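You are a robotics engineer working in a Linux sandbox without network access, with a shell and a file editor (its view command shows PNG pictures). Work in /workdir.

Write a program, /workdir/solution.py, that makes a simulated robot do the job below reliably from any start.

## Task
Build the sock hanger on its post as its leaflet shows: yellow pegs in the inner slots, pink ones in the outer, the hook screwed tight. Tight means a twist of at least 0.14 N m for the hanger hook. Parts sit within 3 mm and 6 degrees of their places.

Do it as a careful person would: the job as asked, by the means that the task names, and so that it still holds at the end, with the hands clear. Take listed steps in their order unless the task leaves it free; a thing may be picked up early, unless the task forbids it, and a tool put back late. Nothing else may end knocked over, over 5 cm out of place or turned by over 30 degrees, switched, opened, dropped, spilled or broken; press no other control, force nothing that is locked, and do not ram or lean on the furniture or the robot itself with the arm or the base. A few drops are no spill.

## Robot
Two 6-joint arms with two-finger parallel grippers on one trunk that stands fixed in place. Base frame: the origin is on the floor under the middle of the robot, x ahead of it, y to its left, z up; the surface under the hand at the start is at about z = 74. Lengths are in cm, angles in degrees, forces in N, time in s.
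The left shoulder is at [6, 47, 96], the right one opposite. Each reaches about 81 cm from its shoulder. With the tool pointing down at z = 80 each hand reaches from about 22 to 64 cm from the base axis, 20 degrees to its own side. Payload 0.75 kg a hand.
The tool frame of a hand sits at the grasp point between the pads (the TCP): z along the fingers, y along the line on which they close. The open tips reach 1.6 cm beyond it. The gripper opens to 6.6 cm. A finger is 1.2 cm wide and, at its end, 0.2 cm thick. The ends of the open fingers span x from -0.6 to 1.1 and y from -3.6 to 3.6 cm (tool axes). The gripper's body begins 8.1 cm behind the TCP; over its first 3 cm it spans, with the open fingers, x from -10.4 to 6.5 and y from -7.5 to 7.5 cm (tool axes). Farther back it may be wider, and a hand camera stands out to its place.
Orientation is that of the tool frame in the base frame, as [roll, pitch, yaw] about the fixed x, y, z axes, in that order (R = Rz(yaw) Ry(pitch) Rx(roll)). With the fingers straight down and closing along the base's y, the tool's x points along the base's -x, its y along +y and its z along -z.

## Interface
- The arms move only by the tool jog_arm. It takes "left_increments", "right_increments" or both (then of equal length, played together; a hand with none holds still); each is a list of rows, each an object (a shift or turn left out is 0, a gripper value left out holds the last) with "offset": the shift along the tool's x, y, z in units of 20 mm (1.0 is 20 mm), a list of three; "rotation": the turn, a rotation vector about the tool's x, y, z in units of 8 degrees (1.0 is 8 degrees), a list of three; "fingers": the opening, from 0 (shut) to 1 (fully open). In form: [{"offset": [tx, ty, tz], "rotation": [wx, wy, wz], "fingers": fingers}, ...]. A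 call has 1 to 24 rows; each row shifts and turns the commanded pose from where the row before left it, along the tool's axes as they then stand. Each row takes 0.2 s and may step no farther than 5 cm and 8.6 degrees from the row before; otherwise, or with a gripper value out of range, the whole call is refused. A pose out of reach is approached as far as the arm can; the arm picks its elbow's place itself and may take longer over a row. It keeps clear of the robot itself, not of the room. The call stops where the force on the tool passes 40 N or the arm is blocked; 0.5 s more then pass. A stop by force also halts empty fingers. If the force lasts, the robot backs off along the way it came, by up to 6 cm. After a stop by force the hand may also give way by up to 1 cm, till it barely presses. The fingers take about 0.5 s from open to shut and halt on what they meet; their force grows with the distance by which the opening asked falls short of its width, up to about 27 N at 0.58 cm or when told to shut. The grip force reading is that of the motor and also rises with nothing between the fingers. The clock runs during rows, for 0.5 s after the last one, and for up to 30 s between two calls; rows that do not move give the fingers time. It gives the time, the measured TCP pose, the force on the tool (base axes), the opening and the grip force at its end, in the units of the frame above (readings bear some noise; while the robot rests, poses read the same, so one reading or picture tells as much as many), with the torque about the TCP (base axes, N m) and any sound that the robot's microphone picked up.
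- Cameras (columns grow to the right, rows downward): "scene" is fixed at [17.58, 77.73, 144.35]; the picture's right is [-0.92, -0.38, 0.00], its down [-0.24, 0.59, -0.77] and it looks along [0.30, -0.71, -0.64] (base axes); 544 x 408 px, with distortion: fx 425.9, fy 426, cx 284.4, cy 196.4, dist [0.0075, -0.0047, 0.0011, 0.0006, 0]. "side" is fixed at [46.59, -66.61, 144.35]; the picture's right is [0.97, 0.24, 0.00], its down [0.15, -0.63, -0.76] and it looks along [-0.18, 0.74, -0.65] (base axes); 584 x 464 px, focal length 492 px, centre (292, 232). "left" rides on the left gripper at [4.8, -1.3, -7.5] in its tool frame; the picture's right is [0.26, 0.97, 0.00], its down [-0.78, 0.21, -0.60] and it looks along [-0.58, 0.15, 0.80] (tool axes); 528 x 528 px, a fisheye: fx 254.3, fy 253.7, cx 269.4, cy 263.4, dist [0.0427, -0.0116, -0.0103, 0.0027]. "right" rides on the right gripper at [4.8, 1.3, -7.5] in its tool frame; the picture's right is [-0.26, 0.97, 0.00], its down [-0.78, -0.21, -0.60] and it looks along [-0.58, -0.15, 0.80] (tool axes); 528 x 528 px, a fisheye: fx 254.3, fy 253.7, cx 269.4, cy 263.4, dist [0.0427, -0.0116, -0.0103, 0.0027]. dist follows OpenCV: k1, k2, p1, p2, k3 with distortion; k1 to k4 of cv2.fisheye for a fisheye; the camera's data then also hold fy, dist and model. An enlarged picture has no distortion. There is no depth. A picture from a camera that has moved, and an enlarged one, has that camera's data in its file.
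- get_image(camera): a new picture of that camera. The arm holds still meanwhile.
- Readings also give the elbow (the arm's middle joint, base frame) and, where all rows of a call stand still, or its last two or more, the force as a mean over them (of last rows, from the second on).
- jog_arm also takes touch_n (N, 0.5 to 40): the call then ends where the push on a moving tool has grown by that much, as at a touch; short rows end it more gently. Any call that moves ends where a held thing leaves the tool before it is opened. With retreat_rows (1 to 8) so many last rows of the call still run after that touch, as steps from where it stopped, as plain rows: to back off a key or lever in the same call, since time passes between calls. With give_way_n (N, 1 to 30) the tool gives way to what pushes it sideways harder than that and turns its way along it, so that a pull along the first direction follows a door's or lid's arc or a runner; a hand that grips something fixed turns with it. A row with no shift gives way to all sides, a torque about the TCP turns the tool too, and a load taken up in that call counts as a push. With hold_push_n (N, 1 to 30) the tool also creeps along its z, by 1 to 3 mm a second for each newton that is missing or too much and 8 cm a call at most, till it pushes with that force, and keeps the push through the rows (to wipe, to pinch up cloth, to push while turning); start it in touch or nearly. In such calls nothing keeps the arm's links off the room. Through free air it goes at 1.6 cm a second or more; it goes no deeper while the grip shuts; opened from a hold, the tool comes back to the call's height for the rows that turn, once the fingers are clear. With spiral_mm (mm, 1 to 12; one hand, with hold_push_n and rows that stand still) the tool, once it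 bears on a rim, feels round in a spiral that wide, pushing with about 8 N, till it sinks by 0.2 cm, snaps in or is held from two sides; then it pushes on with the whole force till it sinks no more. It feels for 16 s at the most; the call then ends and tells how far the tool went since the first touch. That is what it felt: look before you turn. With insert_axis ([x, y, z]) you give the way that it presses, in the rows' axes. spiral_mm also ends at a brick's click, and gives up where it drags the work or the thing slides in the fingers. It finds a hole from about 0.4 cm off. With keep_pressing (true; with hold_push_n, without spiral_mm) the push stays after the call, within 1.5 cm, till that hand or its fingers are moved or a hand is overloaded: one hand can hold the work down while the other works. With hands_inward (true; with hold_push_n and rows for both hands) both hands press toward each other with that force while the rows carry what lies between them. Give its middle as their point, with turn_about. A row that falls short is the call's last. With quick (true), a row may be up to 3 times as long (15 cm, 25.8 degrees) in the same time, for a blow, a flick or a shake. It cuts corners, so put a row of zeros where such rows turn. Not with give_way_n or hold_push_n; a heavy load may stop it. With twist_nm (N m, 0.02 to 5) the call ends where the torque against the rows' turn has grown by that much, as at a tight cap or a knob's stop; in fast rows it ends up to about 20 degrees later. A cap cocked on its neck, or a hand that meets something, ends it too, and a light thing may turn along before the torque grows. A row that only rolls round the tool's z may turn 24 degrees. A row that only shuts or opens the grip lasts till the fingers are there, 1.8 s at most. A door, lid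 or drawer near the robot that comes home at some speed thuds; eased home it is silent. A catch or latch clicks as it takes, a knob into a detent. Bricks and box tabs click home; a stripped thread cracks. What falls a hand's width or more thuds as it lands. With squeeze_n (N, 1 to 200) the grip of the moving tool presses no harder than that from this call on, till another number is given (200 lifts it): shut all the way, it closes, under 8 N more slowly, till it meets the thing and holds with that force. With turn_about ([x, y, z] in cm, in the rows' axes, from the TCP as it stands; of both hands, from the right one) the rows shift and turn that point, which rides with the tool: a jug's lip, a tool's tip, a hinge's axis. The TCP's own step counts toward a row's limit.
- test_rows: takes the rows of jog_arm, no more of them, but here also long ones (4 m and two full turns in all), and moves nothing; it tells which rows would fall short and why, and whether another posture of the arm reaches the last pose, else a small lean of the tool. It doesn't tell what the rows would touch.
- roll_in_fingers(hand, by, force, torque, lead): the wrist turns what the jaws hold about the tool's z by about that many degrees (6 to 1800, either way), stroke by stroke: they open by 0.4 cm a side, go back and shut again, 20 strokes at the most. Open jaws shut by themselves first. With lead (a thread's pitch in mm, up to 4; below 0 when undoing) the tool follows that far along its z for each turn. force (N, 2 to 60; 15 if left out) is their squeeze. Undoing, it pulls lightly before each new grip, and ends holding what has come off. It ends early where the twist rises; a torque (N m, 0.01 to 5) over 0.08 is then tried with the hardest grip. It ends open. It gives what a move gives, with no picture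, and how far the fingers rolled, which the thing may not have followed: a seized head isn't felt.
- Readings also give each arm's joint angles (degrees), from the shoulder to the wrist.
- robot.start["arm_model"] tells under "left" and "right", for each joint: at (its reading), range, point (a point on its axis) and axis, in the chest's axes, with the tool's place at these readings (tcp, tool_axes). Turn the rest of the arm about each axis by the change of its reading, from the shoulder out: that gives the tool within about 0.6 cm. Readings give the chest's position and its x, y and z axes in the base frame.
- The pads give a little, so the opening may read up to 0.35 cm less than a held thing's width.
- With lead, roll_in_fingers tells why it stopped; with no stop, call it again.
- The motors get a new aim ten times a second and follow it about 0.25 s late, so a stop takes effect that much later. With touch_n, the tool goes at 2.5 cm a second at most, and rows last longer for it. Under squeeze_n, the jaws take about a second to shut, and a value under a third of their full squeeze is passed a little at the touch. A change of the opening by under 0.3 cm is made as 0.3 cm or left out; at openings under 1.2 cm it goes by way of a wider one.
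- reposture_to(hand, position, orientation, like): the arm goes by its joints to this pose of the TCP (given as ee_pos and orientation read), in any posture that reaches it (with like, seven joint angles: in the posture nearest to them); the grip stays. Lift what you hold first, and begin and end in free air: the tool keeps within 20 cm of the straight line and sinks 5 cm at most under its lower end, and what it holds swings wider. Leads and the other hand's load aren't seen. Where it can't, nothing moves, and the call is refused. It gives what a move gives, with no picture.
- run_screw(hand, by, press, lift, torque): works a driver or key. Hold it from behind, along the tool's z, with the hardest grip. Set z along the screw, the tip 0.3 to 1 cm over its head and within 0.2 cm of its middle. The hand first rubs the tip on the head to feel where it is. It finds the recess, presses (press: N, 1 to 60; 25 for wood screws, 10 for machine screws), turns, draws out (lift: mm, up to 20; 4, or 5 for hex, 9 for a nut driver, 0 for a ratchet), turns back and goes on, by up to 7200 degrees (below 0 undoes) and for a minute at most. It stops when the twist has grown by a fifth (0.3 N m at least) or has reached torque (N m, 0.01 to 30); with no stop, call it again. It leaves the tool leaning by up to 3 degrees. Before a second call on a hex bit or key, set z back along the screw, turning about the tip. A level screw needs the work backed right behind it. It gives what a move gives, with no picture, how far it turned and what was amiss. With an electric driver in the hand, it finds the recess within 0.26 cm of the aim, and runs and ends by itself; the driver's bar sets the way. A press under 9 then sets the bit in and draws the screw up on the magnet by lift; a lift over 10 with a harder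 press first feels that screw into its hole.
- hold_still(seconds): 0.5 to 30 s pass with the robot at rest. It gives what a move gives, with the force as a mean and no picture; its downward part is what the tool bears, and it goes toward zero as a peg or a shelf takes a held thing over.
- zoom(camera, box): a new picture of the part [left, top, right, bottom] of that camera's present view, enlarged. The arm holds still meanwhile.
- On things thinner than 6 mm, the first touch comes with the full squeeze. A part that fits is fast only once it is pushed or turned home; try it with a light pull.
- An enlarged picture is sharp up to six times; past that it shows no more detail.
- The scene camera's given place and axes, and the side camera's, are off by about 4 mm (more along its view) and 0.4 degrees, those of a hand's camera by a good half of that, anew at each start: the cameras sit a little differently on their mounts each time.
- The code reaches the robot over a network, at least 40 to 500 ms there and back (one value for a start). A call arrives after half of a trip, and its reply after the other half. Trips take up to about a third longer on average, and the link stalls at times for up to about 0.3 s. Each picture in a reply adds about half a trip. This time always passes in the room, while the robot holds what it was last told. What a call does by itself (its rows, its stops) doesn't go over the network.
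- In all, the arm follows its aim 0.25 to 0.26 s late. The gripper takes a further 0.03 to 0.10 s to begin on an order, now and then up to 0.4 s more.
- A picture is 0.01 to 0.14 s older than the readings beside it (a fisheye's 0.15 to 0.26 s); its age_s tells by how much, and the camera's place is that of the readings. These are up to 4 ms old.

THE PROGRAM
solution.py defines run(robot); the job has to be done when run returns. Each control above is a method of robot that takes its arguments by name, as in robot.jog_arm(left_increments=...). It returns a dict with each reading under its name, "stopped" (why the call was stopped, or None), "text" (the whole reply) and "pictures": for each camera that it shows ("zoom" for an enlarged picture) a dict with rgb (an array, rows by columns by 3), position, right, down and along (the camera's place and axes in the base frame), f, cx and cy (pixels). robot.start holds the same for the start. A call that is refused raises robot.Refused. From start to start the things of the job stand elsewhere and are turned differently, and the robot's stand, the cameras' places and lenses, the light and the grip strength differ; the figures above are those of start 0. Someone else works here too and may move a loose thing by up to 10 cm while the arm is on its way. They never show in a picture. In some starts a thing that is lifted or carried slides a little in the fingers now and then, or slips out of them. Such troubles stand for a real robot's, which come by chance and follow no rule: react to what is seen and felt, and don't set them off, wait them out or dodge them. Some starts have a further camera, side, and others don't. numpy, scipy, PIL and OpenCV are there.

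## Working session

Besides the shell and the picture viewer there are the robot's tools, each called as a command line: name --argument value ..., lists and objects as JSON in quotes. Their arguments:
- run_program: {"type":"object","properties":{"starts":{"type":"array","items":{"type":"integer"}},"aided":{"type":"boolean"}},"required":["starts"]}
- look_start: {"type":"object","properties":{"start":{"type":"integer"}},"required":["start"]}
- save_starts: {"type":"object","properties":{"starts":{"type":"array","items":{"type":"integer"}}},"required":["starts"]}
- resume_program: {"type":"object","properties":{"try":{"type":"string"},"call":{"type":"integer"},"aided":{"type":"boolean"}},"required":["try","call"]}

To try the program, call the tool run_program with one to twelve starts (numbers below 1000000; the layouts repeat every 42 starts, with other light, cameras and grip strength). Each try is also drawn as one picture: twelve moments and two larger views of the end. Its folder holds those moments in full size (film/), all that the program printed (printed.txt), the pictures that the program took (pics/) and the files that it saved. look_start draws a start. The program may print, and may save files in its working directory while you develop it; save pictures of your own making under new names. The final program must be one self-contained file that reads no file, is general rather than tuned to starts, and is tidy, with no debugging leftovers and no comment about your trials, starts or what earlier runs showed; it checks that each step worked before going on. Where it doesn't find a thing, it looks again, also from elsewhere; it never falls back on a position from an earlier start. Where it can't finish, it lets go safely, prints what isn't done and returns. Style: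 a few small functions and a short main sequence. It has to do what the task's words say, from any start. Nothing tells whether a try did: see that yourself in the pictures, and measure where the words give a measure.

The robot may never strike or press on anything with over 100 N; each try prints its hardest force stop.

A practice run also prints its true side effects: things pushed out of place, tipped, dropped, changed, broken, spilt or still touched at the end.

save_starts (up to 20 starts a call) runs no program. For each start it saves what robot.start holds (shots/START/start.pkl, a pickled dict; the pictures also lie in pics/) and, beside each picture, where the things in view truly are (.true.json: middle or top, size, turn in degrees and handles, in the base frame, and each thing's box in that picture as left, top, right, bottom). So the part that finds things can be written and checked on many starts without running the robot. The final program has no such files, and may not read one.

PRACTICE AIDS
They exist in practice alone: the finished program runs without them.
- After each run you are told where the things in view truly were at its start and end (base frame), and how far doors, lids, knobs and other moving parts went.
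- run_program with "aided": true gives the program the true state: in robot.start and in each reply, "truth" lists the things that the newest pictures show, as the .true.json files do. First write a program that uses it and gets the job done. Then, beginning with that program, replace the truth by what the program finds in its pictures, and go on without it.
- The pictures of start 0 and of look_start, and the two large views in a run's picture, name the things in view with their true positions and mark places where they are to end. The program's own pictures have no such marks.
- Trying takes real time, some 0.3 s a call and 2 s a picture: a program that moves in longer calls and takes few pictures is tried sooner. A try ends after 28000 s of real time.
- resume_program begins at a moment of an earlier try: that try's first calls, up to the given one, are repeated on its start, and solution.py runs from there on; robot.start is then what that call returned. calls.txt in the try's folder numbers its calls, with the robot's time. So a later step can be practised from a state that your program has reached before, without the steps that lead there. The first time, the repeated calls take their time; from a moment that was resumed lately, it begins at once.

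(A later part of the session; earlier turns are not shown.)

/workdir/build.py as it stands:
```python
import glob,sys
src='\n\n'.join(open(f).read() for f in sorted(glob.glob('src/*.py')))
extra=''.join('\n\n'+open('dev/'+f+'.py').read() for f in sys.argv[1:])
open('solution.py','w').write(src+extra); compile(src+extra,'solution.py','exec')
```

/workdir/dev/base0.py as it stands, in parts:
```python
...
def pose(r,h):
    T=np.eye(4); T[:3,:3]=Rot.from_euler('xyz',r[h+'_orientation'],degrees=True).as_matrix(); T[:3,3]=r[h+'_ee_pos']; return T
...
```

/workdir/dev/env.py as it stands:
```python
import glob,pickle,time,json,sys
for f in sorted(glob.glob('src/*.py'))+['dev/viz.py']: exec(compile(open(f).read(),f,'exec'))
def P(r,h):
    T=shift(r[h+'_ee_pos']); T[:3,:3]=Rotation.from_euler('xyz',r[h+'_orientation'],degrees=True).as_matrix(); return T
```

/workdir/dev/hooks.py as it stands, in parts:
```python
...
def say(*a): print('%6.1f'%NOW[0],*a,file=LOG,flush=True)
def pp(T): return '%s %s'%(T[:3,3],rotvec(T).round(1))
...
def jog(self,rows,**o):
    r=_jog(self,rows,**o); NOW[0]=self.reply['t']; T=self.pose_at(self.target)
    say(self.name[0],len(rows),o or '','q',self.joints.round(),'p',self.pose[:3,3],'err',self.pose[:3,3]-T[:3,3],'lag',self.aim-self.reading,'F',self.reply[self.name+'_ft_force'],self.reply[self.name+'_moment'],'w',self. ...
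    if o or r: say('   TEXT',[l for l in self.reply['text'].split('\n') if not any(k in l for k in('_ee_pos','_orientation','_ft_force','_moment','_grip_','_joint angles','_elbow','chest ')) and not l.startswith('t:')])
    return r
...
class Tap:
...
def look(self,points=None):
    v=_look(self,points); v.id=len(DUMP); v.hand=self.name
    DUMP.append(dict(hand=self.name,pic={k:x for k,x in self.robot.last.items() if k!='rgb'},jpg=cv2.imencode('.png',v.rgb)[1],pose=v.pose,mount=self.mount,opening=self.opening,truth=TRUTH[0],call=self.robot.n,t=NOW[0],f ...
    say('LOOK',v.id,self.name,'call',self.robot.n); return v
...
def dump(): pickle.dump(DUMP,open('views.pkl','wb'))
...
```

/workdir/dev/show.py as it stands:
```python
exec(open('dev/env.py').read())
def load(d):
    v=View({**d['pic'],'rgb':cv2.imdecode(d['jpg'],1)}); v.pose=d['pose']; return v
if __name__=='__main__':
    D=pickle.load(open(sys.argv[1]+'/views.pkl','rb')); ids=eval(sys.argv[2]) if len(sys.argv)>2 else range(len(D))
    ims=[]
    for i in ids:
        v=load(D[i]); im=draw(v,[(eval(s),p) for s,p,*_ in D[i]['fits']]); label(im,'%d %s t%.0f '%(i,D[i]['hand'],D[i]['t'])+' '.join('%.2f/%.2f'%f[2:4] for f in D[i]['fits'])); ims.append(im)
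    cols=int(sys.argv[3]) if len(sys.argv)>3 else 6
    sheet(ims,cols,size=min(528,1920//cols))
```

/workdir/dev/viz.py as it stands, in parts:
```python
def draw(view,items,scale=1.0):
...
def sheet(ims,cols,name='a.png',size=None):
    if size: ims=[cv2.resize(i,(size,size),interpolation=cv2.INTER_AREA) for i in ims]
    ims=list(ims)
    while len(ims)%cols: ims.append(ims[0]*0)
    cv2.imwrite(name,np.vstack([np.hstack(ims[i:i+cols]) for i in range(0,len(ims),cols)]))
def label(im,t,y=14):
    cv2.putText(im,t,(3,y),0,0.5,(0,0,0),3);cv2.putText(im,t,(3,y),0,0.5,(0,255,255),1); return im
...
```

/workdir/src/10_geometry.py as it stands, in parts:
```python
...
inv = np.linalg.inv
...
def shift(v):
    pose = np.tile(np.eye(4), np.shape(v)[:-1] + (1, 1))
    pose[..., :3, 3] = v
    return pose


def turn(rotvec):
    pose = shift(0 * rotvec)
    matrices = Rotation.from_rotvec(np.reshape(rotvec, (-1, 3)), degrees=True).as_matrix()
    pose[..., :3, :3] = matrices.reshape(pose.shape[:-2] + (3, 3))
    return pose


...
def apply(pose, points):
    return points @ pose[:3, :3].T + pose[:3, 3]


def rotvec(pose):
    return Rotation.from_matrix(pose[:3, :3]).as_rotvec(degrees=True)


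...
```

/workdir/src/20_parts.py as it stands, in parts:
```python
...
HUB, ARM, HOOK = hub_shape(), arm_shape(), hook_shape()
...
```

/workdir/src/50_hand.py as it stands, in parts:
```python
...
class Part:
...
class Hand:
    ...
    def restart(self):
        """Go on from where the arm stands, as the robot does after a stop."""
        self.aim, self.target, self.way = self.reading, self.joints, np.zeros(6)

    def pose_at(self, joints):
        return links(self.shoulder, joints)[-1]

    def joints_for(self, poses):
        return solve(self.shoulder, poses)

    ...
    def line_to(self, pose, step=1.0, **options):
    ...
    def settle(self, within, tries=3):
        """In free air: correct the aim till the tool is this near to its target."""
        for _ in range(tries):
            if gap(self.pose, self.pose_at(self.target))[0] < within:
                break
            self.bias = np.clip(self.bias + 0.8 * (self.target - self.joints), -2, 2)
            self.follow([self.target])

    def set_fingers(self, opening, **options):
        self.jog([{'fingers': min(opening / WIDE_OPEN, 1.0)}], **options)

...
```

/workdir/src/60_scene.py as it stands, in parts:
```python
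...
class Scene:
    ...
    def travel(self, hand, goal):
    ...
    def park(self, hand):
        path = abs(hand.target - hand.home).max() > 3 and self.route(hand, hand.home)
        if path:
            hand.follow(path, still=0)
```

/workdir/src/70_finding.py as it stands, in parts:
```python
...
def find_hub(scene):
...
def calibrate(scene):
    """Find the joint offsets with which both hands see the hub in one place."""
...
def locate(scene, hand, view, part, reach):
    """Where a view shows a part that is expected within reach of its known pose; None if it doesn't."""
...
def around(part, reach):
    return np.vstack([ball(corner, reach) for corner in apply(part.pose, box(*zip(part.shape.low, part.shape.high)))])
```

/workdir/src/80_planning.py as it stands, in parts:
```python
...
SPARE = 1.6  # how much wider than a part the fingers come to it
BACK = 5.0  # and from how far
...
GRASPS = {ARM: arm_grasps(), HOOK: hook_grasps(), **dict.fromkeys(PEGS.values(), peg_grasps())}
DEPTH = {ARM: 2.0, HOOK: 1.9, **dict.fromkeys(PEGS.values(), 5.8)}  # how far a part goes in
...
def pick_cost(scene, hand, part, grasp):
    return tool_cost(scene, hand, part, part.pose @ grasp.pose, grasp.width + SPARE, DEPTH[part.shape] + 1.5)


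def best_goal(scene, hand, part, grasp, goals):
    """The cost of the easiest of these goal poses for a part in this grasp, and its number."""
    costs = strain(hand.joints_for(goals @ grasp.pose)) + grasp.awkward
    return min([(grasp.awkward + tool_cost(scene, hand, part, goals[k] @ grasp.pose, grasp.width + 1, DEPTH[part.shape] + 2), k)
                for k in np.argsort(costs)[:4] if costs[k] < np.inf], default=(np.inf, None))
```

View /workdir/a.png

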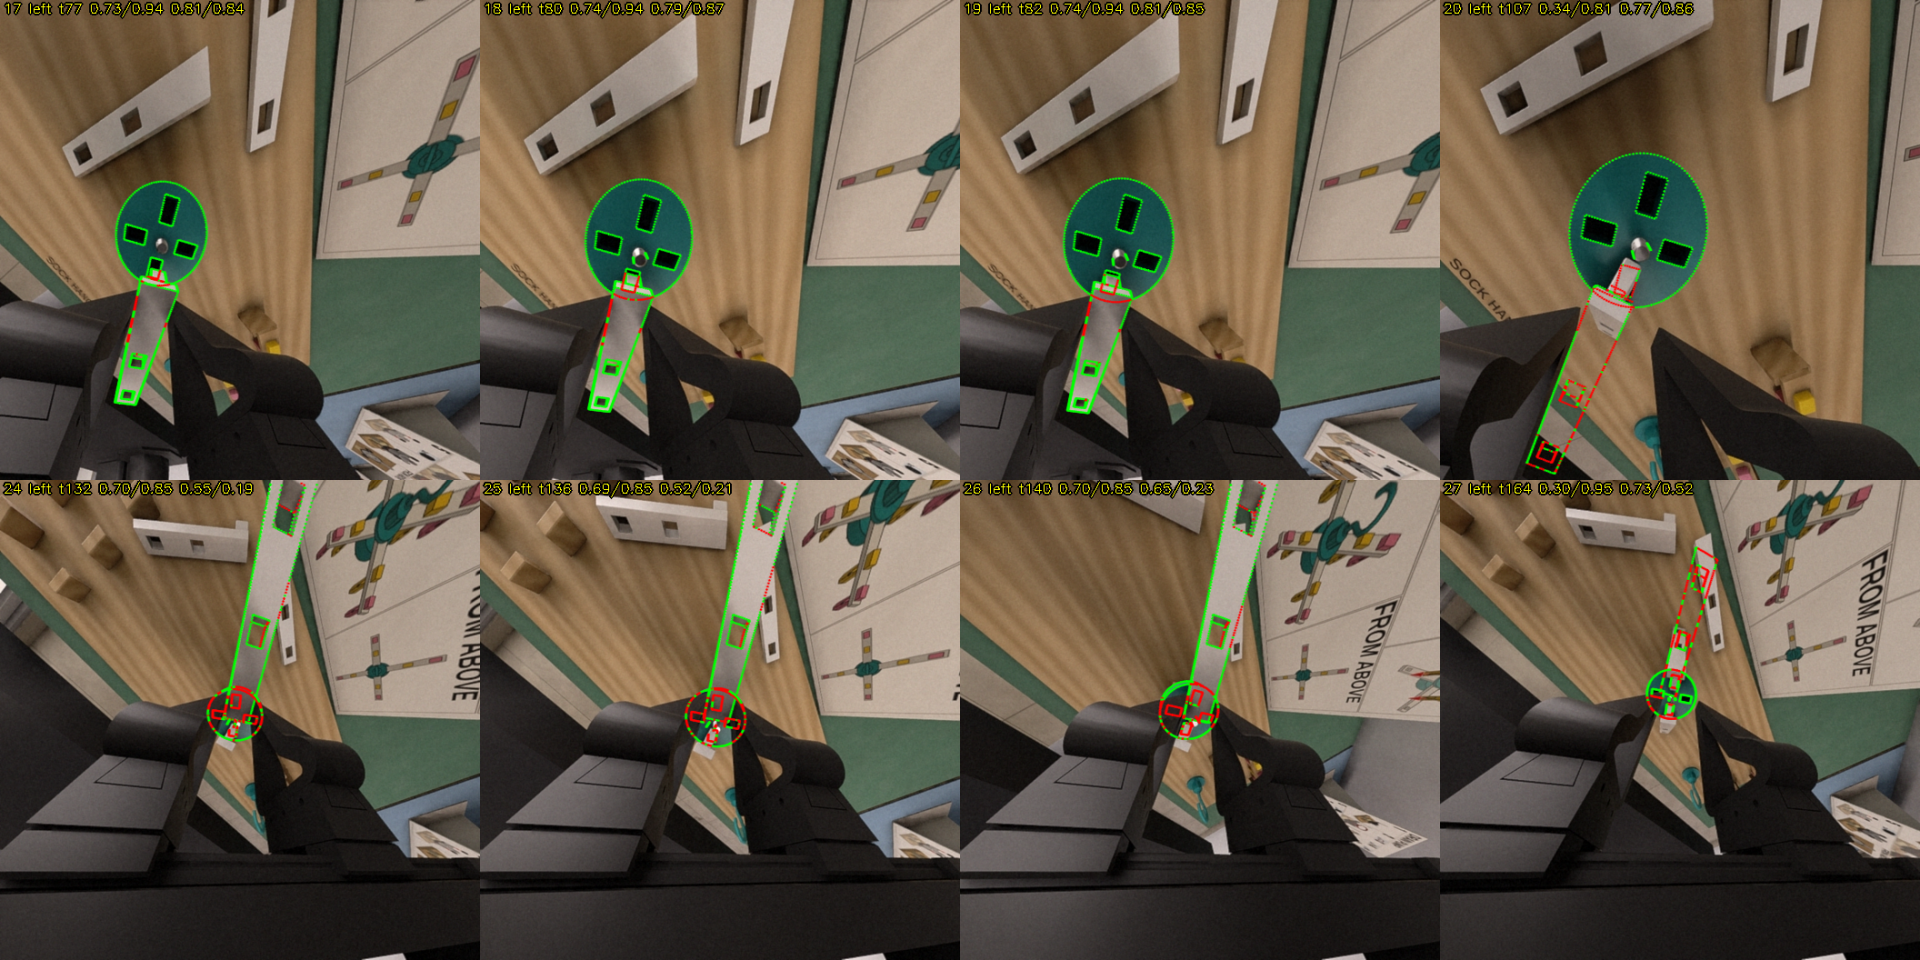

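```bash
cd /workdir
cat > dev/x9.py <<'E'
def A(c,yaw,tilt): return shift(np.array(c))@turn(yaw*Z)@turn(tilt*Y)@shift(-ARM.middle)
def take(scene,hand,part,g):
    hand.set_fingers(g.width+SPARE)
    scene.travel(hand,hand.joints_for(part.pose@g.pose@shift(-BACK*Z)))
    for back,reach in((1.5,1.5),(0,0.6)):
        p=locate(scene,hand,hand.look(around(part,reach)),part,reach)
        if p is not None: part.pose=p
        hand.line_to(part.pose@g.pose@shift(-back*Z)); hand.settle(0.2)
    hand.set_fingers(0); hand.held,hand.grip=part,inv(g.pose)
    hand.line_to(shift((DEPTH[part.shape]+1.5)*Z)@hand.pose_at(hand.target))
    part.pose=hand.pose@hand.grip
    p=locate(scene,hand,hand.look(around(part,1)),part,1)
    if p is not None: hand.grip=inv(hand.pose)@p; part.pose=p
def measure(scene,hand,part,target,seat,tag):
    view=hand.look(np.vstack([around(part,0.7),around(target,0.7)]))
    p=locate(scene,hand,view,part,1.0)
    if p is not None: hand.grip=inv(view.pose@inv(hand.mount))@p; part.pose=p
    t=locate(scene,hand,view,target,1.0)
    goal=(target.pose if t is None else t)@seat
    rel=inv(goal)@part.pose; c=np.array([2.1,0,-2])
    say('REL',tag,apply(rel,c)-c,rotvec(rel).round(1),'grip',pp(hand.grip),'goal',goal[:3,3],'F',hand.reply[hand.name+'_ft_force'])
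    return goal
def direct(scene,part,goals):
    out=[]
    for hand in scene.hands:
        for g in GRASPS[part.shape]:
            if g.awkward<9 and g.pose[0,0]<0 and (c:=pick_cost(scene,hand,part,g))<np.inf:
                c2,k=best_goal(scene,hand,part,g,goals)
                if c2<np.inf: out.append((c+c2,hand,g,k))
    say('plans',len(out)); return min(out,key=lambda o:o[0])
def run(robot):
    robot=Tap(robot); scene=Scene(robot); rng=np.random.default_rng(1)
    try:
        for hand in scene.hands[::-1]: scene.park(hand)
        find_hub(scene); calibrate(scene); say('hub',pp(scene.hub.pose))
        S=shift(scene.hub.pose[:3,3]-[40.2,6,84])
        arms=[Part(ARM,S@A(*a)) for a in(([29.2,35.4,76.8],-90,0),([42.1,14.5,75.5],168,9),([53.8,14,75.5],-101,9))]
        scene.parts+=arms+[Part(ARM,S@A([47.4,27.7,75.8],146,0))]
        seats=[turn(90*k*Z) for k in range(4)]
        part=arms[0]
        c,hand,g,k=direct(scene,part,scene.hub.pose@np.array(seats)); seat=seats.pop(k)
        take(scene,hand,part,g)
        scene.travel(hand,hand.joints_for(shift(4.5*Z)@scene.hub.pose@seat@inv(hand.grip)))
        M=lambda tag: measure(scene,hand,part,scene.hub,seat,tag)
        goal=M('first')
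        def at(off,k=0):
            c=np.array([1.3,0.5,-2.0])
            return goal@shift(2*Z+off+c)@turn(k*np.array([-11,-8,0.]))@shift(-c)@inv(hand.grip)
        for trial in ['T','T','S6','S10','T','S6','S10','T']:
            say('REL ---',trial)
            err=np.r_[rng.uniform(-0.15,0.15,2),0]
            if trial=='T':
                hand.line_to(at([-0,0,0]+np.array([0.3,-0.3,0.7]),1),step=0.7); hand.settle(0.15,1); goal=M('hover')
                hand.line_to(at(err+[0.3,-0.3,-0.4],1),step=0.3); M('down')
                hand.line_to(at(err+[-0.4,0.4,-0.8],1),step=0.2); M('drag')
                hand.line_to(at(err+[-0.25,0.25,-1.2],0),step=0.1); M('upright')
                hand.line_to(at(np.array([0,0,-2.8]),0),step=0.3); M('push')
            else:
                hand.line_to(at(np.array([0,0,0.7])),step=0.7); hand.settle(0.15,1); goal=M('hover')
                hand.line_to(at(err+[0,0,0.3]),step=0.7)
                hand.jog([{}]*2,hold_push_n=12,spiral_mm=int(trial[1:]),insert_axis=(hand.pose[:3,:3].T@-Z).tolist()); hand.restart(); M('spiral')
            hand.line_to(at(np.array([0,0,1.5])),step=0.4); goal=M('out')
    except Exception: say(traceback.format_exc()); print('EXC')
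    finally: dump()
E
python build.py hooks x9
```

```text
(no output)
```

run_program --starts '[0]' --aided true

```text
start 0: the program ran to its end; ended at 274 s after 127 calls; force stops 0; side effects: hanger hub tipped; hanger arm3 is still touched; picture: runs/014_start0/film.png
truly, at the start (base frame, cm): hanger arm middle [53.8, 14.0, 75.5], turned -101.0 degrees; hanger arm middle [42.1, 14.5, 75.5], turned 168.0 degrees; hanger arm middle [47.4, 27.7, 75.8], turned 146.0 degrees; hanger arm middle [29.2, 35.4, 76.8], turned -90.0 degrees; yellow peg middle [47.7, -15.0, 79.0], turned -90.0 degrees; yellow peg middle [47.7, -25.0, 79.0], turned -90.0 degrees; yellow peg middle [39.7, -30.0, 79.0], turned -90.0 degrees; yellow peg middle [39.7, -20.0, 79.0], turned -90.0 degrees; pink peg middle [47.7, -20.0, 79.0], turned -90.0 degrees; pink peg middle [47.7, -30.0, 79.0], turned -90.0 degrees; pink peg middle [39.7, -15.0, 79.0], turned -90.0 degrees; pink peg middle [39.7, -25.0, 79.0], turned -90.0 degrees; hanger hook middle [30.7, -19.0, 80.0], turned -90.0 degrees; hanger hub middle [40.2, 6.0, 83.4], turned -45.0 degrees; sock hanger board middle [40.7, 6.0, 77.8], turned -90.0 degrees
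truly, at the end (base frame, cm): hanger arm middle [53.8, 14.0, 75.5], turned -101.0 degrees; hanger arm middle [42.1, 14.5, 75.5], turned 168.0 degrees; hanger arm middle [47.4, 27.7, 75.8], turned 146.0 degrees; hanger arm middle [45.4, 11.4, 87.0], turned 45.0 degrees; yellow peg middle [47.7, -15.0, 79.0], turned -90.0 degrees; yellow peg middle [47.7, -25.0, 79.0], turned -90.0 degrees; yellow peg middle [39.7, -30.0, 79.0], turned -90.0 degrees; yellow peg middle [39.7, -20.0, 79.0], turned -90.0 degrees; pink peg middle [47.7, -20.0, 79.0], turned -90.0 degrees; pink peg middle [47.7, -30.0, 79.0], turned -90.0 degrees; pink peg middle [39.7, -15.0, 79.0], turned -90.0 degrees; pink peg middle [39.7, -25.0, 79.0], turned -90.0 degrees; hanger hook middle [30.7, -19.0, 80.0], turned -90.0 degrees; sock hanger board middle [40.7, 6.0, 77.8], turned -90.0 degrees; hanger hub middle [49.3, -0.8, 77.9], turned 145.0 degrees; sock hanger leaflet middle [69.0, 11.8, 87.3], turned -93.0 degrees
```

```bash
cd /workdir && grep -h "REL\|TEXT\|Trace\|Error" runs/014_start0/log.txt | sed 's/ \+/ /g' | cut -c1-230 | sed "s/.*the left tool went/  went/"
```

```text
 76.1 REL first [-0.04 -0.19 4.91] [ 0.1 -1.3 0.5] grip [3.09 0.01 1.71] [ 0.3 -179.7 0.3] goal [39.72 6.09 84.51] F [-2.5, 1.5, 0.7]
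 76.1 REL --- T
 79.3 REL hover [ 0.25 -0.36 2.83] [-10.7 -7.3 0.2] grip [3.09 0.01 1.71] [ 0.3 -179.7 0.3] goal [39.68 6.12 84.55] F [3.8, -5.2, -0.7]
 81.7 REL down [ 0.3 -0.24 2.09] [-11.4 -8. -0. ] grip [3.09 0.01 1.71] [ 0.3 -179.7 0.3] goal [39.7 6.1 84.54] F [2.4, -3.1, 0.2]
 84.4 REL drag [ 0.14 -0.09 1.53] [-7.8 -8.1 0.3] grip [3.09 0.01 1.71] [ 0.3 -179.7 0.3] goal [39.47 6.27 84.61] F [6.1, -5.5, -1.8]
 88.5 REL upright [0.07 0.01 0.8 ] [2.5 1.1 0.2] grip [3.09 0.01 1.71] [ 0.3 -179.7 0.3] goal [39.46 6.19 84.6 ] F [-3.1, 4.2, 0.0]
 91.2 REL push [ 0.2 -0.01 0.09] [-1.2 -4.8 -0.1] grip [3.08 0.04 1.8 ] [ -0.8 176. -1.5] goal [39.8 6.02 84.54] F [-6.2, 8.0, 9.9]
 95.0 REL out [ 0.23 -0.01 1. ] [ 2.2 -1.1 -0.2] grip [3.08 0.04 1.8 ] [ -0.8 176. -1.5] goal [39.41 5.96 86.67] F [0.8, 0.0, -3.1]
 95.0 REL --- T
 98.3 REL hover [0.22 0.03 0.98] [ 3.1 -0.8 -0.2] grip [3.08 0.04 1.8 ] [ -0.8 176. -1.5] goal [39.33 6.01 88. ] F [1.8, -0.2, -3.8]
 101.2 REL down [-0.22 -0. 5.71] [-27.2 -13.7 1. ] grip [3.08 0.04 1.8 ] [ -0.8 176. -1.5] goal [39.69 6.04 84.53] F [3.4, -4.0, -0.2]
 104.2 REL drag [-0.84 0.54 5.26] [-27.4 -13.8 1.1] grip [3.08 0.04 1.8 ] [ -0.8 176. -1.5] goal [39.69 6.04 84.53] F [3.4, -4.1, -1.0]
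 108.8 REL upright [-0.74 0.34 4.79] [-16.2 -5.7 0.2] grip [3.08 0.04 1.8 ] [ -0.8 176. -1.5] goal [39.69 6.04 84.53] F [-2.7, 4.0, -0.9]
 111.9 REL push [-0.51 -0.71 3.32] [-17.7 -1.1 -0.1] grip [3.16 0. 1.64] [ 0.2 -179.5 -0.5] goal [39.69 6.04 84.53] F [-3.0, 3.3, -0.5]
 116.0 REL out [-0.46 0.66 7.31] [-16. -6. 0.7] grip [3.16 0. 1.64] [ 0.2 -179.5 -0.5] goal [39.69 6.04 84.53] F [0.5, -1.2, -3.0]
 116.0 REL --- S6
 120.5 REL hover [-0.18 -0.14 2.88] [-0.1 0.2 -0.2] grip [3.16 0. 1.64] [ 0.2 -179.5 -0.5] goal [39.69 6.04 84.53] F [-2.4, 2.5, -0.6]
  went since the first touch: [-0.69, -1.24, 0.0]']
 140.5 REL spiral [-1.55 -0.79 -0.86] [-0.6 -0.1 0.2] grip [3.16 0. 1.64] [ 0.2 -179.5 -0.5] goal [39.69 6.04 84.53] F [2.8, -1.3, 12.5]
 144.9 REL out [-0.41 0.5 2.27] [ 0.7 -0.2 0.5] grip [3.16 0. 1.64] [ 0.2 -179.5 -0.5] goal [39.69 6.04 84.53] F [1.9, -2.3, -1.8]
 144.9 REL --- S10
 148.3 REL hover [-0.12 0.39 2.03] [ 0.6 -0. 0.2] grip [3.16 0. 1.64] [ 0.2 -179.5 -0.5] goal [39.69 6.04 84.53] F [-0.6, -0.5, -0.1]
  went since the first touch: [-1.16, -0.41, -0.01]']
 169.4 REL spiral [-1.25 0.45 -0.86] [-0.8 0.1 -0.3] grip [3.16 0. 1.64] [ 0.2 -179.5 -0.5] goal [39.69 6.04 84.53] F [4.4, -5.7, 9.6]
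 173.8 REL out [1.1 0.35 3.15] [ 0.8 -0.4 0.1] grip [3.16 0. 1.64] [ 0.2 -179.5 -0.5] goal [39.69 6.04 84.53] F [-0.1, -0.6, -2.5]
 173.8 REL --- T
 177.2 REL hover [0.74 0.02 2.62] [-10.4 -8.3 0.2] grip [3.16 0. 1.64] [ 0.2 -179.5 -0.5] goal [39.69 6.04 84.53] F [1.7, -2.8, -1.3]
 180.1 REL down [ 0.64 -0.25 1.68] [-10.5 -8.2 0.3] grip [3.16 0. 1.64] [ 0.2 -179.5 -0.5] goal [39.69 6.04 84.53] F [-2.2, 2.3, 0.7]
 183.2 REL drag [0.05 0.22 1.41] [-10.8 -8.3 0.1] grip [3.16 0. 1.64] [ 0.2 -179.5 -0.5] goal [39.69 6.04 84.53] F [4.2, -4.5, -1.2]
 187.8 REL upright [-0.12 0.07 1.03] [0.1 0.2 0.1] grip [3.16 0. 1.64] [ 0.2 -179.5 -0.5] goal [39.69 6.04 84.53] F [-5.1, 4.5, -0.4]
 190.9 REL push [ 0.24 0. -0.57] [ 0. 0.3 -0.1] grip [3.16 0. 1.64] [ 0.2 -179.5 -0.5] goal [39.69 6.04 84.53] F [1.4, -0.5, 1.4]
 195.0 REL out [0.24 0.08 3.28] [ 0.4 0.2 -0.1] grip [3.16 0. 1.64] [ 0.2 -179.5 -0.5] goal [39.69 6.04 84.53] F [1.8, -1.2, -1.7]
 195.0 REL --- S6
 198.4 REL hover [0.26 0.11 2.43] [-0.2 -1.4 -0.2] grip [3.12 0.02 1.72] [ -0.6 179.1 1. ] goal [39.69 6.04 84.53] F [-3.5, 3.6, -1.2]
  went since the first touch: [-1.93, -1.31, -0.79]']
 219.4 REL spiral [-2.16 0.24 -1.66] [ 1. -0.4 -0.1] grip [3.12 0.02 1.72] [ -0.6 179.1 1. ] goal [39.69 6.04 84.53] F [-1.0, 0.3, -0.9]
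 224.1 REL out [-0.52 -0.42 4.35] [-1.6 2.2 -0.2] grip [3.14 0.01 1.59] [ 0.2 -178.7 -1.8] goal [39.69 6.04 84.53] F [0.7, -1.1, -2.7]
 224.1 REL --- S10
 227.5 REL hover [-0.2 -0.44 3.16] [-1. -0. -0.] grip [3.13 0.02 1.6 ] [ 0.3 -178.7 -1.9] goal [39.69 6.04 84.53] F [-0.7, 0.1, 0.0]
  went since the first touch: [-1.27, -0.53, -0.01]']
 248.6 REL spiral [-1.45 0.25 -0.87] [-1.1 -0. -0.3] grip [3.13 0.02 1.6 ] [ 0.3 -178.7 -1.9] goal [39.69 6.04 84.53] F [4.8, -6.0, 9.0]
 252.9 REL out [0.64 0.75 2.75] [ 3.3 -0.8 -0.5] grip [2.59 0.07 1.64] [ 0.8 -179.4 1. ] goal [39.69 6.04 84.53] F [-0.2, 0.1, -2.7]
 252.9 REL --- T
 256.4 REL hover [0.46 0.14 2.32] [-10. -8.3 0.2] grip [2.59 0.07 1.64] [ 0.8 -179.4 1. ] goal [39.69 6.04 84.53] F [1.7, -0.5, -2.5]
 259.1 REL down [ 0.42 -0.27 1.8 ] [-10.9 -8.3 0.1] grip [2.59 0.07 1.64] [ 0.8 -179.4 1. ] goal [39.69 6.04 84.53] F [0.1, -1.3, 0.9]
 262.1 REL drag [-0.23 0.53 1.26] [-10.4 -8.2 0. ] grip [2.59 0.07 1.64] [ 0.8 -179.4 1. ] goal [39.69 6.04 84.53] F [3.3, -5.9, -1.6]
 266.6 REL upright [-0.32 0.33 0.76] [ 0.3 0.2 -0.2] grip [2.59 0.07 1.64] [ 0.8 -179.4 1. ] goal [39.69 6.04 84.53] F [-1.4, 1.7, -0.6]
 269.7 REL push [ 0.01 0.15 -0.85] [-0.1 0.2 -0.2] grip [2.59 0.07 1.64] [ 0.8 -179.4 1. ] goal [39.69 6.04 84.53] F [-1.0, -0.7, 5.1]
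 273.7 REL out [0.18 0.23 2.98] [ 0. -2.4 -0.3] grip [2.54 0.06 1.87] [ -0.9 178.2 -0.1] goal [39.69 6.04 84.53] F [1.5, -1.8, -3.6]
```

```bash
cd /workdir && sed -n '/ 76.1 REL first/,/ 101.2/p' runs/014_start0/log.txt | grep -v REL | sed 's/ \+/ /g' | cut -c1-200; python dev/show.py runs/014_start0 "range(18,26)" 4
```

```text
 78.2 l 5 q [ -51. 31. 79. 10. 60. -101.] p [41.6 8.48 89.16] err [ 0.16 -0.01 0.04] lag [-0.05 -1.31 0.69 0.45 -0.53 -0.21] F [4.6, -4.8, -1.4] [0.07, 0.07, 0.0] w 2.09 
 79.3 l 3 q [ -51. 31. 79. 10. 60. -101.] p [41.4 8.43 89.13] err [-0.04 -0.06 0. ] lag [ 0.05 -1.18 0.44 0.39 -0.21 -0.02] F [3.8, -5.2, -0.7] [0.09, 0.1, 0.01] w 2.09 
 79.3 LOOK 18 left call 46
 79.3 locate ARM n 11 m 0.44 s 0.84 mid [45.35 11.44 88.73] moved [-0.02 -0.53 1.13] [ 4.3 -3.6 -4.2] REJECTED
 79.3 locate HUB n 1 m 0.80 s 0.88 mid [39.68 6.12 84.9 ] moved [-0.01 0.08 0.02] [-0.4 -0.3 -0. ] 
 81.7 l 6 q [ -51. 31. 81. 11. 58. -102.] p [41.32 8.53 88.36] err [ 0.08 -0.05 0.26] lag [-0.13 -0.41 0.71 0.64 -0.46 -0.42] F [2.4, -3.1, 0.2] [0.06, 0.13, 0.03] w 2.09 
 81.7 LOOK 19 left call 48
 81.7 locate ARM n 11 m 0.33 s 0.76 mid [45.49 11.83 87.88] moved [ 0.17 -0.23 0.99] [-0.6 -8.9 -6.4] REJECTED
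 81.7 locate HUB n 1 m 0.82 s 0.86 mid [39.7 6.11 84.89] moved [0.01 0.07 0.01] [-0.5 -0.1 0. ] 
 84.4 l 8 q [ -51. 30. 83. 12. 57. -103.] p [40.87 8.66 87.89] err [0.62 0.09 0.19] lag [-0.62 -1.46 1.27 0.4 -0.45 -0.14] F [6.1, -5.5, -1.8] [0.02, 0.02, 0.07] w 2.09 
 84.4 LOOK 20 left call 50
 84.4 locate ARM n 11 m 0.36 s 0.68 mid [44.4 11.04 89.11] moved [-0.45 -1.2 2.67] [ -9.7 -10.1 -10.5] REJECTED
 84.4 locate HUB n 1 m 0.81 s 0.84 mid [39.45 6.28 84.96] moved [-0.23 0.25 0.08] [-3. -2.9 0.1] 
 88.5 l 15 q [-47. 39. 68. 0. 72. -93.] p [41.68 8.46 87.15] err [0.31 0.03 0.08] lag [-0.12 0.19 0.05 0.23 0.22 0.02] F [-3.1, 4.2, 0.0] [-0.1, -0.08, 0.03] w 2.09 
 88.5 LOOK 21 left call 52
 88.5 locate ARM n 11 m 0.43 s 0.87 mid [45.34 11.86 85.84] moved [ 0.1 -0.2 0.92] [ 4.4 -5.1 -2.2] REJECTED
 88.5 locate HUB n 1 m 0.81 s 0.82 mid [39.44 6.2 84.95] moved [-0.25 0.16 0.07] [-1.8 -3.1 0.1] 
 91.2 l 8 q [-47. 40. 67. 0. 71. -93.] p [42. 8.24 86.28] err [ 0.17 -0.09 0.81] lag [ 0.11 0.84 0.31 0.14 -1.01 -0.44] F [-6.2, 8.0, 9.9] [0.19, 0.36, -0.16] w 2.09 
 91.2 LOOK 22 left call 54
 91.2 locate ARM n 11 m 0.51 s 0.86 mid [45.61 11.83 84.54] moved [-0.01 0.04 0.49] [ 3.6 -2.4 -0.2] 
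 91.2 locate HUB n 1 m 0.81 s 0.81 mid [39.81 6.02 84.89] moved [ 0.12 -0.02 0.01] [ 0.3 1.1 -0.6] 
 95.0 l 13 q [-46. 38. 66. -4. 75. -90.] p [41.83 8.38 89.19] err [-0.05 -0.06 -0.44] lag [ 0.2 -1.85 -0.03 0.34 0.01 0.05] F [0.8, 0.0, -3.1] [-0.05, -0.11, 0.04] w 2.09 
 95.0 LOOK 23 left call 56
 95.0 locate ARM n 11 m 0.46 s 0.92 mid [45.32 11.92 87.28] moved [0.01 0.03 0.2 ] [ 3.2 -0.7 -1. ] REJECTED
 95.0 locate HUB n 1 m 0.79 s 0.81 mid [39.41 5.97 87.02] moved [-0.28 -0.07 2.14] [-2.6 -0.6 0.1] 
 97.1 l 5 q [-49. 27. 82. 4. 57. -97.] p [41.19 8.77 90.81] err [ 0.05 0.19 -0.3 ] lag [-0.24 -1.41 0.28 0.55 -0.25 -0.47] F [4.2, -5.4, -2.0] [0.08, 0.06, 0.0] w 2.09 
 98.3 l 3 q [-49. 27. 82. 4. 57. -97.] p [41.04 8.66 90.84] err [-0.1 0.07 -0.27] lag [-0.16 -1.49 0.03 0.49 -0.14 -0.34] F [1.8, -0.2, -3.8] [-0.09, -0.03, 0.01] w 2.09 
 98.3 LOOK 24 left call 59
 98.3 locate ARM n 11 m 0.39 s 0.89 mid [44.85 12.07 89.65] moved [-0.08 0. 0.26] [ 2.6 -0.6 0.2] REJECTED
 98.3 locate HUB n 11 m 0.83 s 0.79 mid [39.23 6.06 88.34] moved [-0.46 0.02 3.46] [ -7.1 -15.6 0.3] 
 101.2 l 7 q [ -54. 19. 98. 22. 38. -114.] p [39.96 8.75 91.56] err [-0.02 -0.14 0.15] lag [-0.15 -1.34 0.56 0.84 -0.34 -0.52] F [3.4, -4.0, -0.2] [0.06, 0.06, 0.04] w 2.09 
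```

View /workdir/a.png

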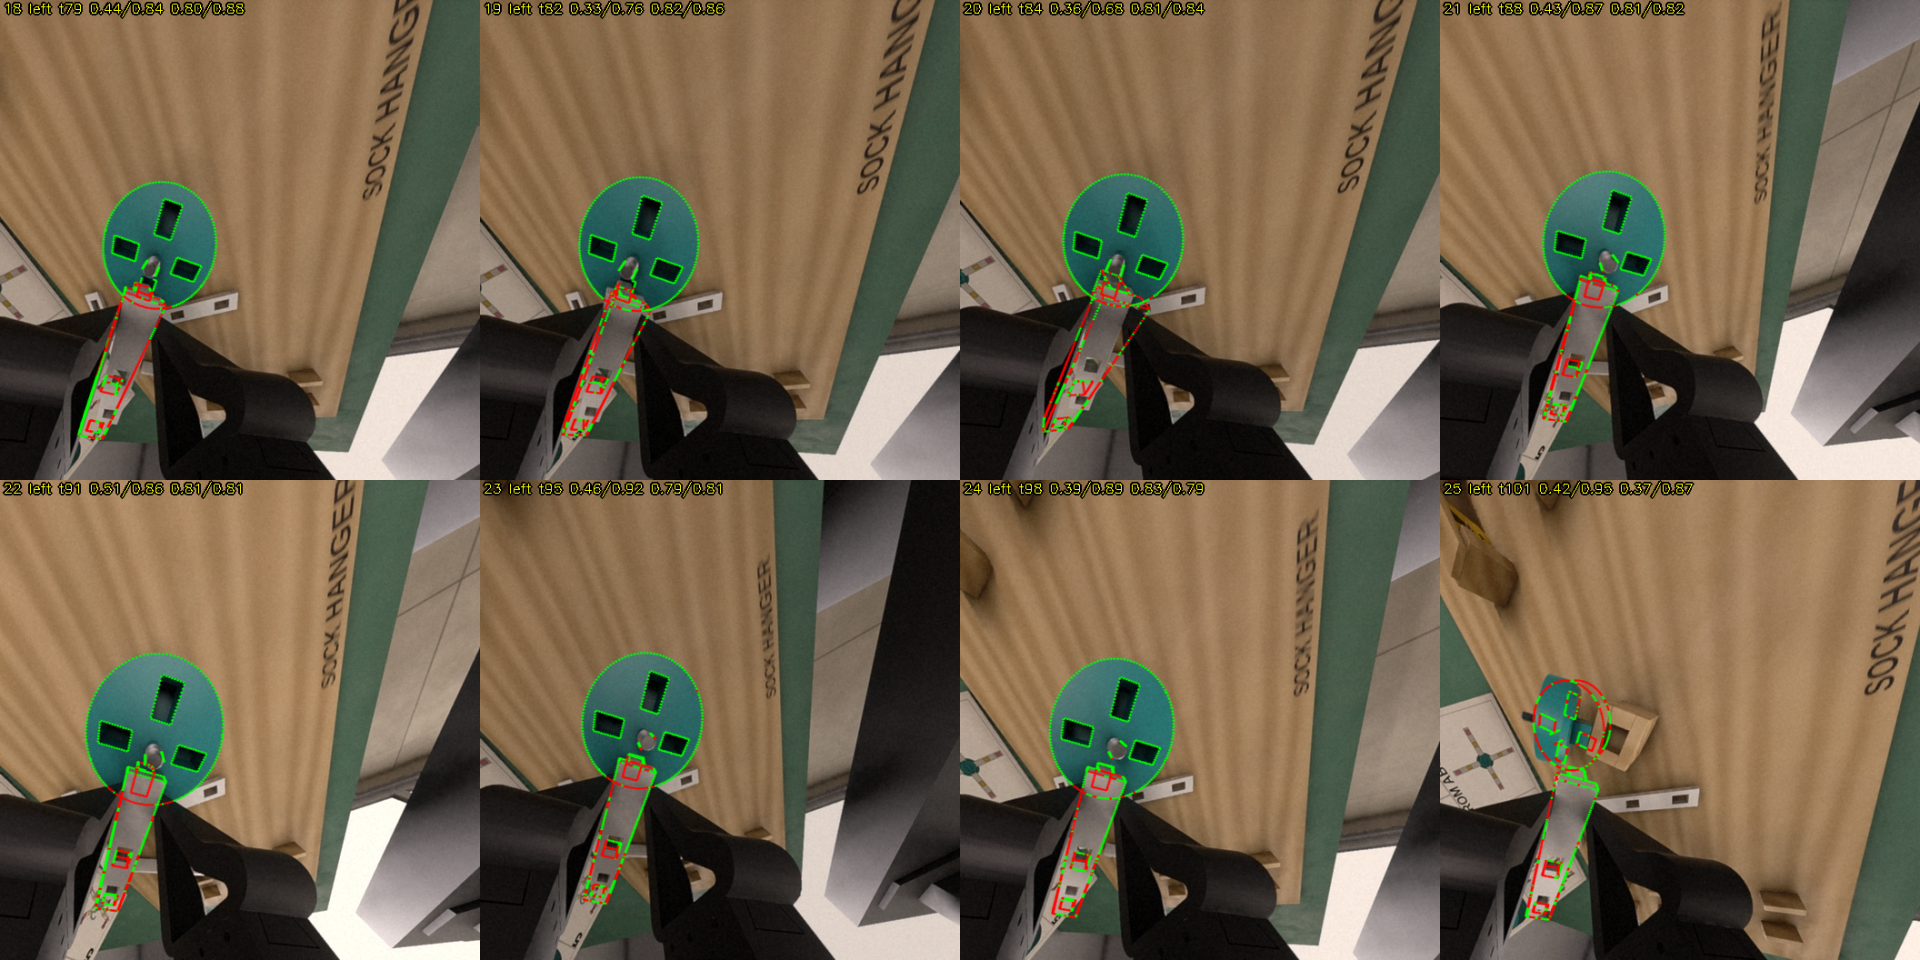

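```bash
cd /workdir && cat > dev/u1.py <<'E'
exec(open('dev/show.py').read().split("if __name__")[0])
D=pickle.load(open('runs/014_start0/views.pkl','rb'))
ims=[]
for i in (16,17,18):
    v=load(D[i]); f=D[i]['fits'][0]
    ims.append(label(draw(v,[(ARM,f[1])],1.2),'%d %.2f'%(i,f[2]))); print(i,[(t['centre'],t['yaw'],t['tilt']) for t in D[i]['truth'] if 'arm' in t['name'] and t['centre'][2]>79], D[i]['opening'], v.rgb.shape, v.focal)
for i in (16,17,18): ims.append(cv2.resize(load(D[i]).rgb[:,:,::-1],None,fx=1.2,fy=1.2))
sheet(ims,3)
E
python dev/u1.py; grep -A1 "LOOK 1[67] " runs/014_start0/log.txt | cut -c1-200
```

```text
16 [([29.4, 35.4, 80.5], -90.0, 1)] 2.09 (528, 528, 3) [456.6 456.6]
17 [([46.0, 11.6, 88.9], 46.0, 1)] 2.09 (528, 528, 3) [170.4 170.4]
18 [([45.8, 11.8, 87.6], 46.0, 13)] 2.09 (528, 528, 3) [176. 176.]
  70.8 LOOK 16 left call 41
  70.8   locate ARM n 1 m 0.76 s 0.92 mid [29.05 35.47 80.47] moved [-0.02  0.16  0.05] [ 0.3 -0.2 -0.2] 
--
  76.1 LOOK 17 left call 43
  76.1   locate ARM n 11 m 0.37 s 0.63 mid [45.79 11.37 89.06] moved [ 0.27 -0.45  0.13] [-1.6 -0.  -4.6] REJECTED
```

View /workdir/a.png

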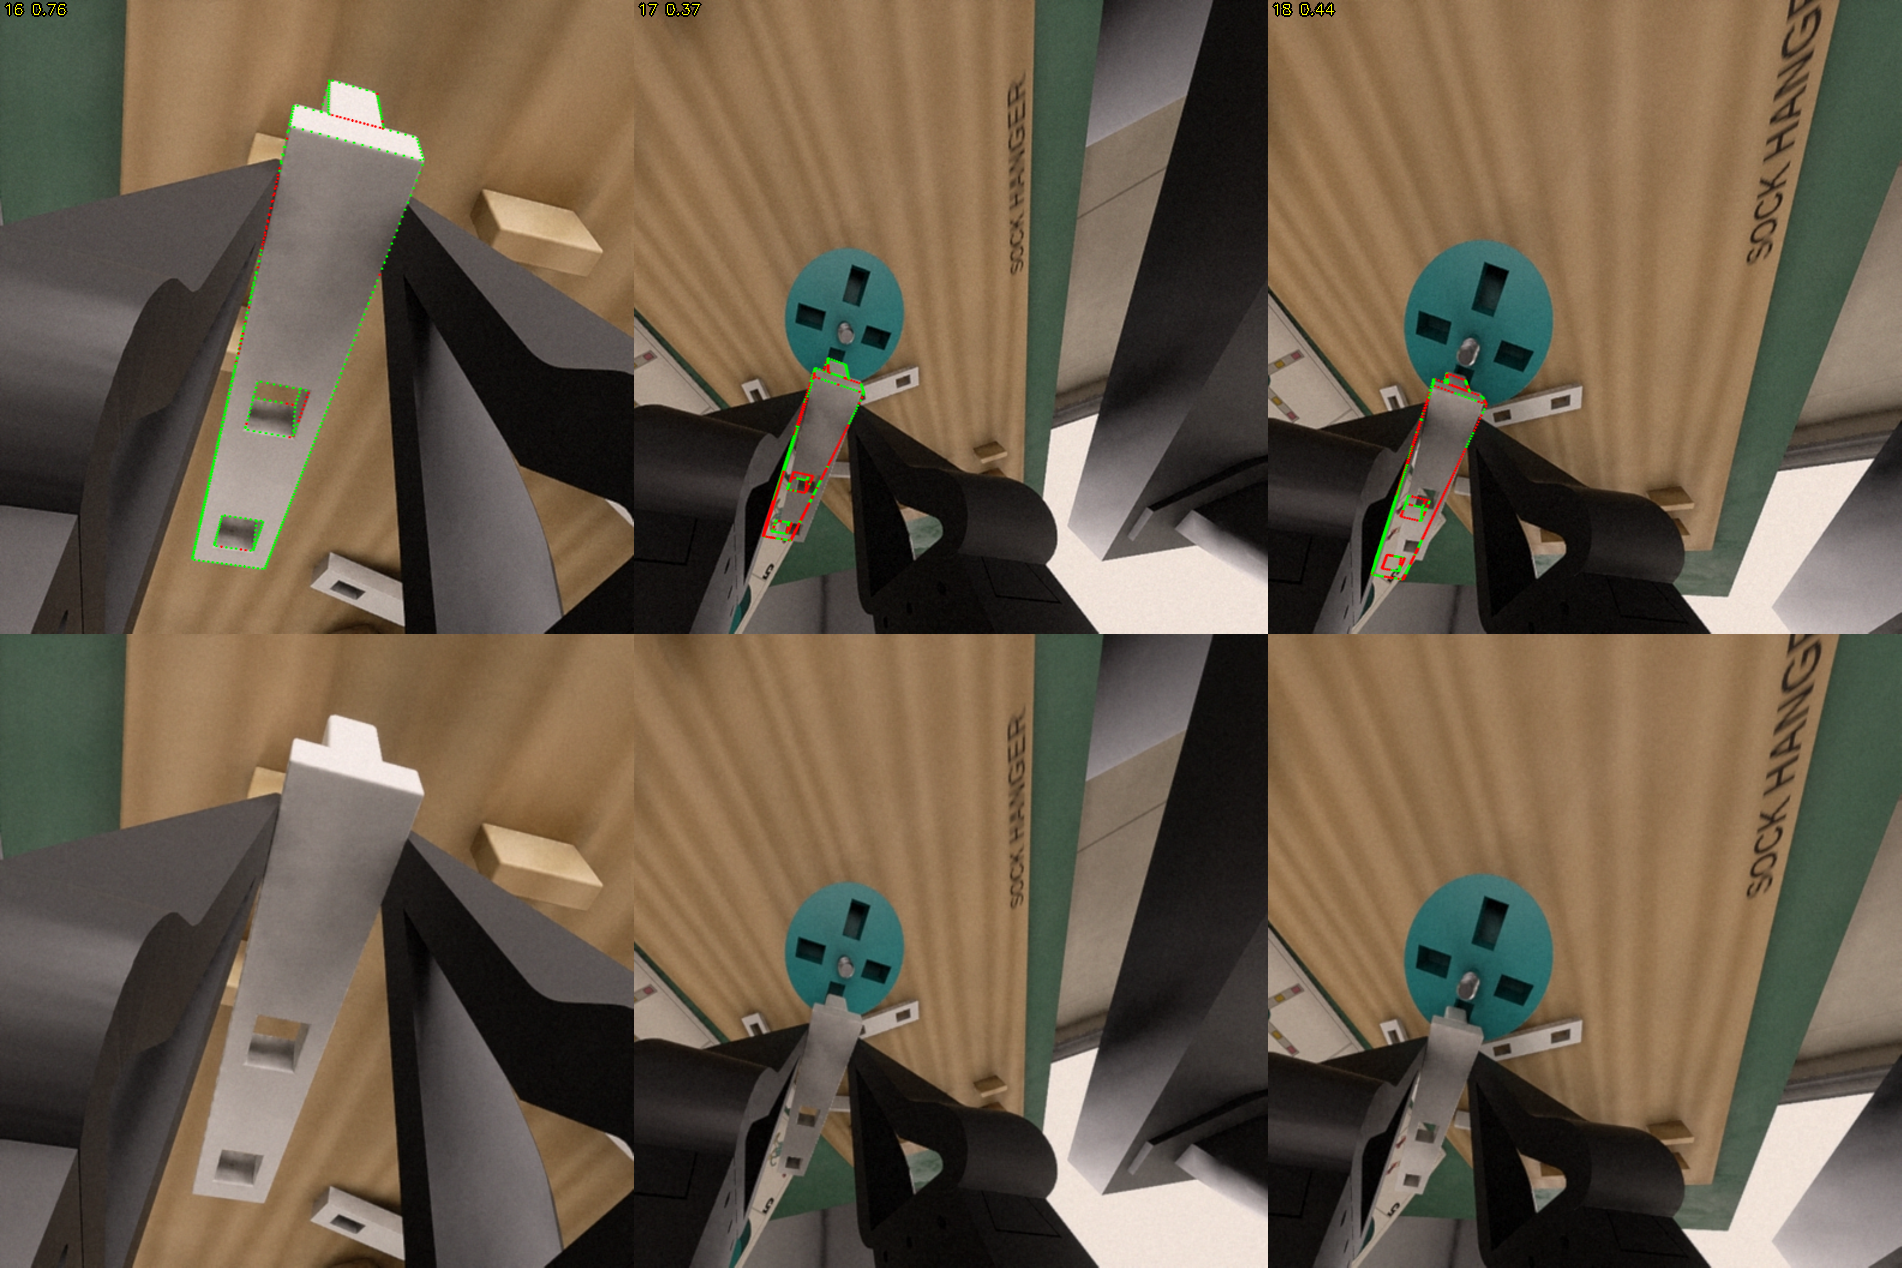

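```bash
cd /workdir && grep zoom runs/014_start0/calls.txt | sed -n '2,4p;13,19p' | cut -c1-150; cat > dev/u2.py <<'E'
exec(open('dev/show.py').read().split("if __name__")[0])
D=pickle.load(open('runs/014_start0/views.pkl','rb'))
for i in (1,2,3,14,15,16,17,18):
    d=D[i]; v=load(d); print(i,v.focal,v.centre,v.rgb.shape,{k:(x if np.size(x)<4 else '') for k,x in d['pic'].items() if k not in('position','right','down','along')})
E
python dev/u2.py
```

```text
7 10.1 s zoom
9 15.2 s zoom
11 17.8 s zoom
30 54.3 s zoom
34 63.3 s zoom
37 66.6 s zoom
41 70.8 s zoom
43 76.1 s zoom
46 79.4 s zoom
48 81.7 s zoom
1 [841.7 841.7] [273.9 872.7] (528, 528, 3) {'f': 841.7, 'cx': 274.4, 'cy': 873.2, 'age_s': 0.211}
2 [451.9 451.9] [256.3 440.7] (528, 528, 3) {'f': 451.9, 'cx': 256.8, 'cy': 441.2, 'age_s': 0.227}
3 [444.6 444.6] [256.2 455. ] (528, 528, 3) {'f': 444.6, 'cx': 256.7, 'cy': 455.5, 'age_s': 0.199}
14 [505.7 505.7] [282.1 352.1] (528, 528, 3) {'f': 505.7, 'cx': 282.6, 'cy': 352.6, 'age_s': 0.225}
15 [524.8 524.8] [285.6 271.2] (528, 528, 3) {'f': 524.8, 'cx': 286.1, 'cy': 271.7, 'age_s': 0.204}
16 [456.6 456.6] [276.8 241.8] (528, 528, 3) {'f': 456.6, 'cx': 277.3, 'cy': 242.3, 'age_s': 0.209}
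17 [170.4 170.4] [162.  364.7] (528, 528, 3) {'f': 170.4, 'cx': 162.5, 'cy': 365.2, 'age_s': 0.197}
18 [176. 176.] [149.8 376.8] (528, 528, 3) {'f': 176.0, 'cx': 150.3, 'cy': 377.3, 'age_s': 0.199}
```

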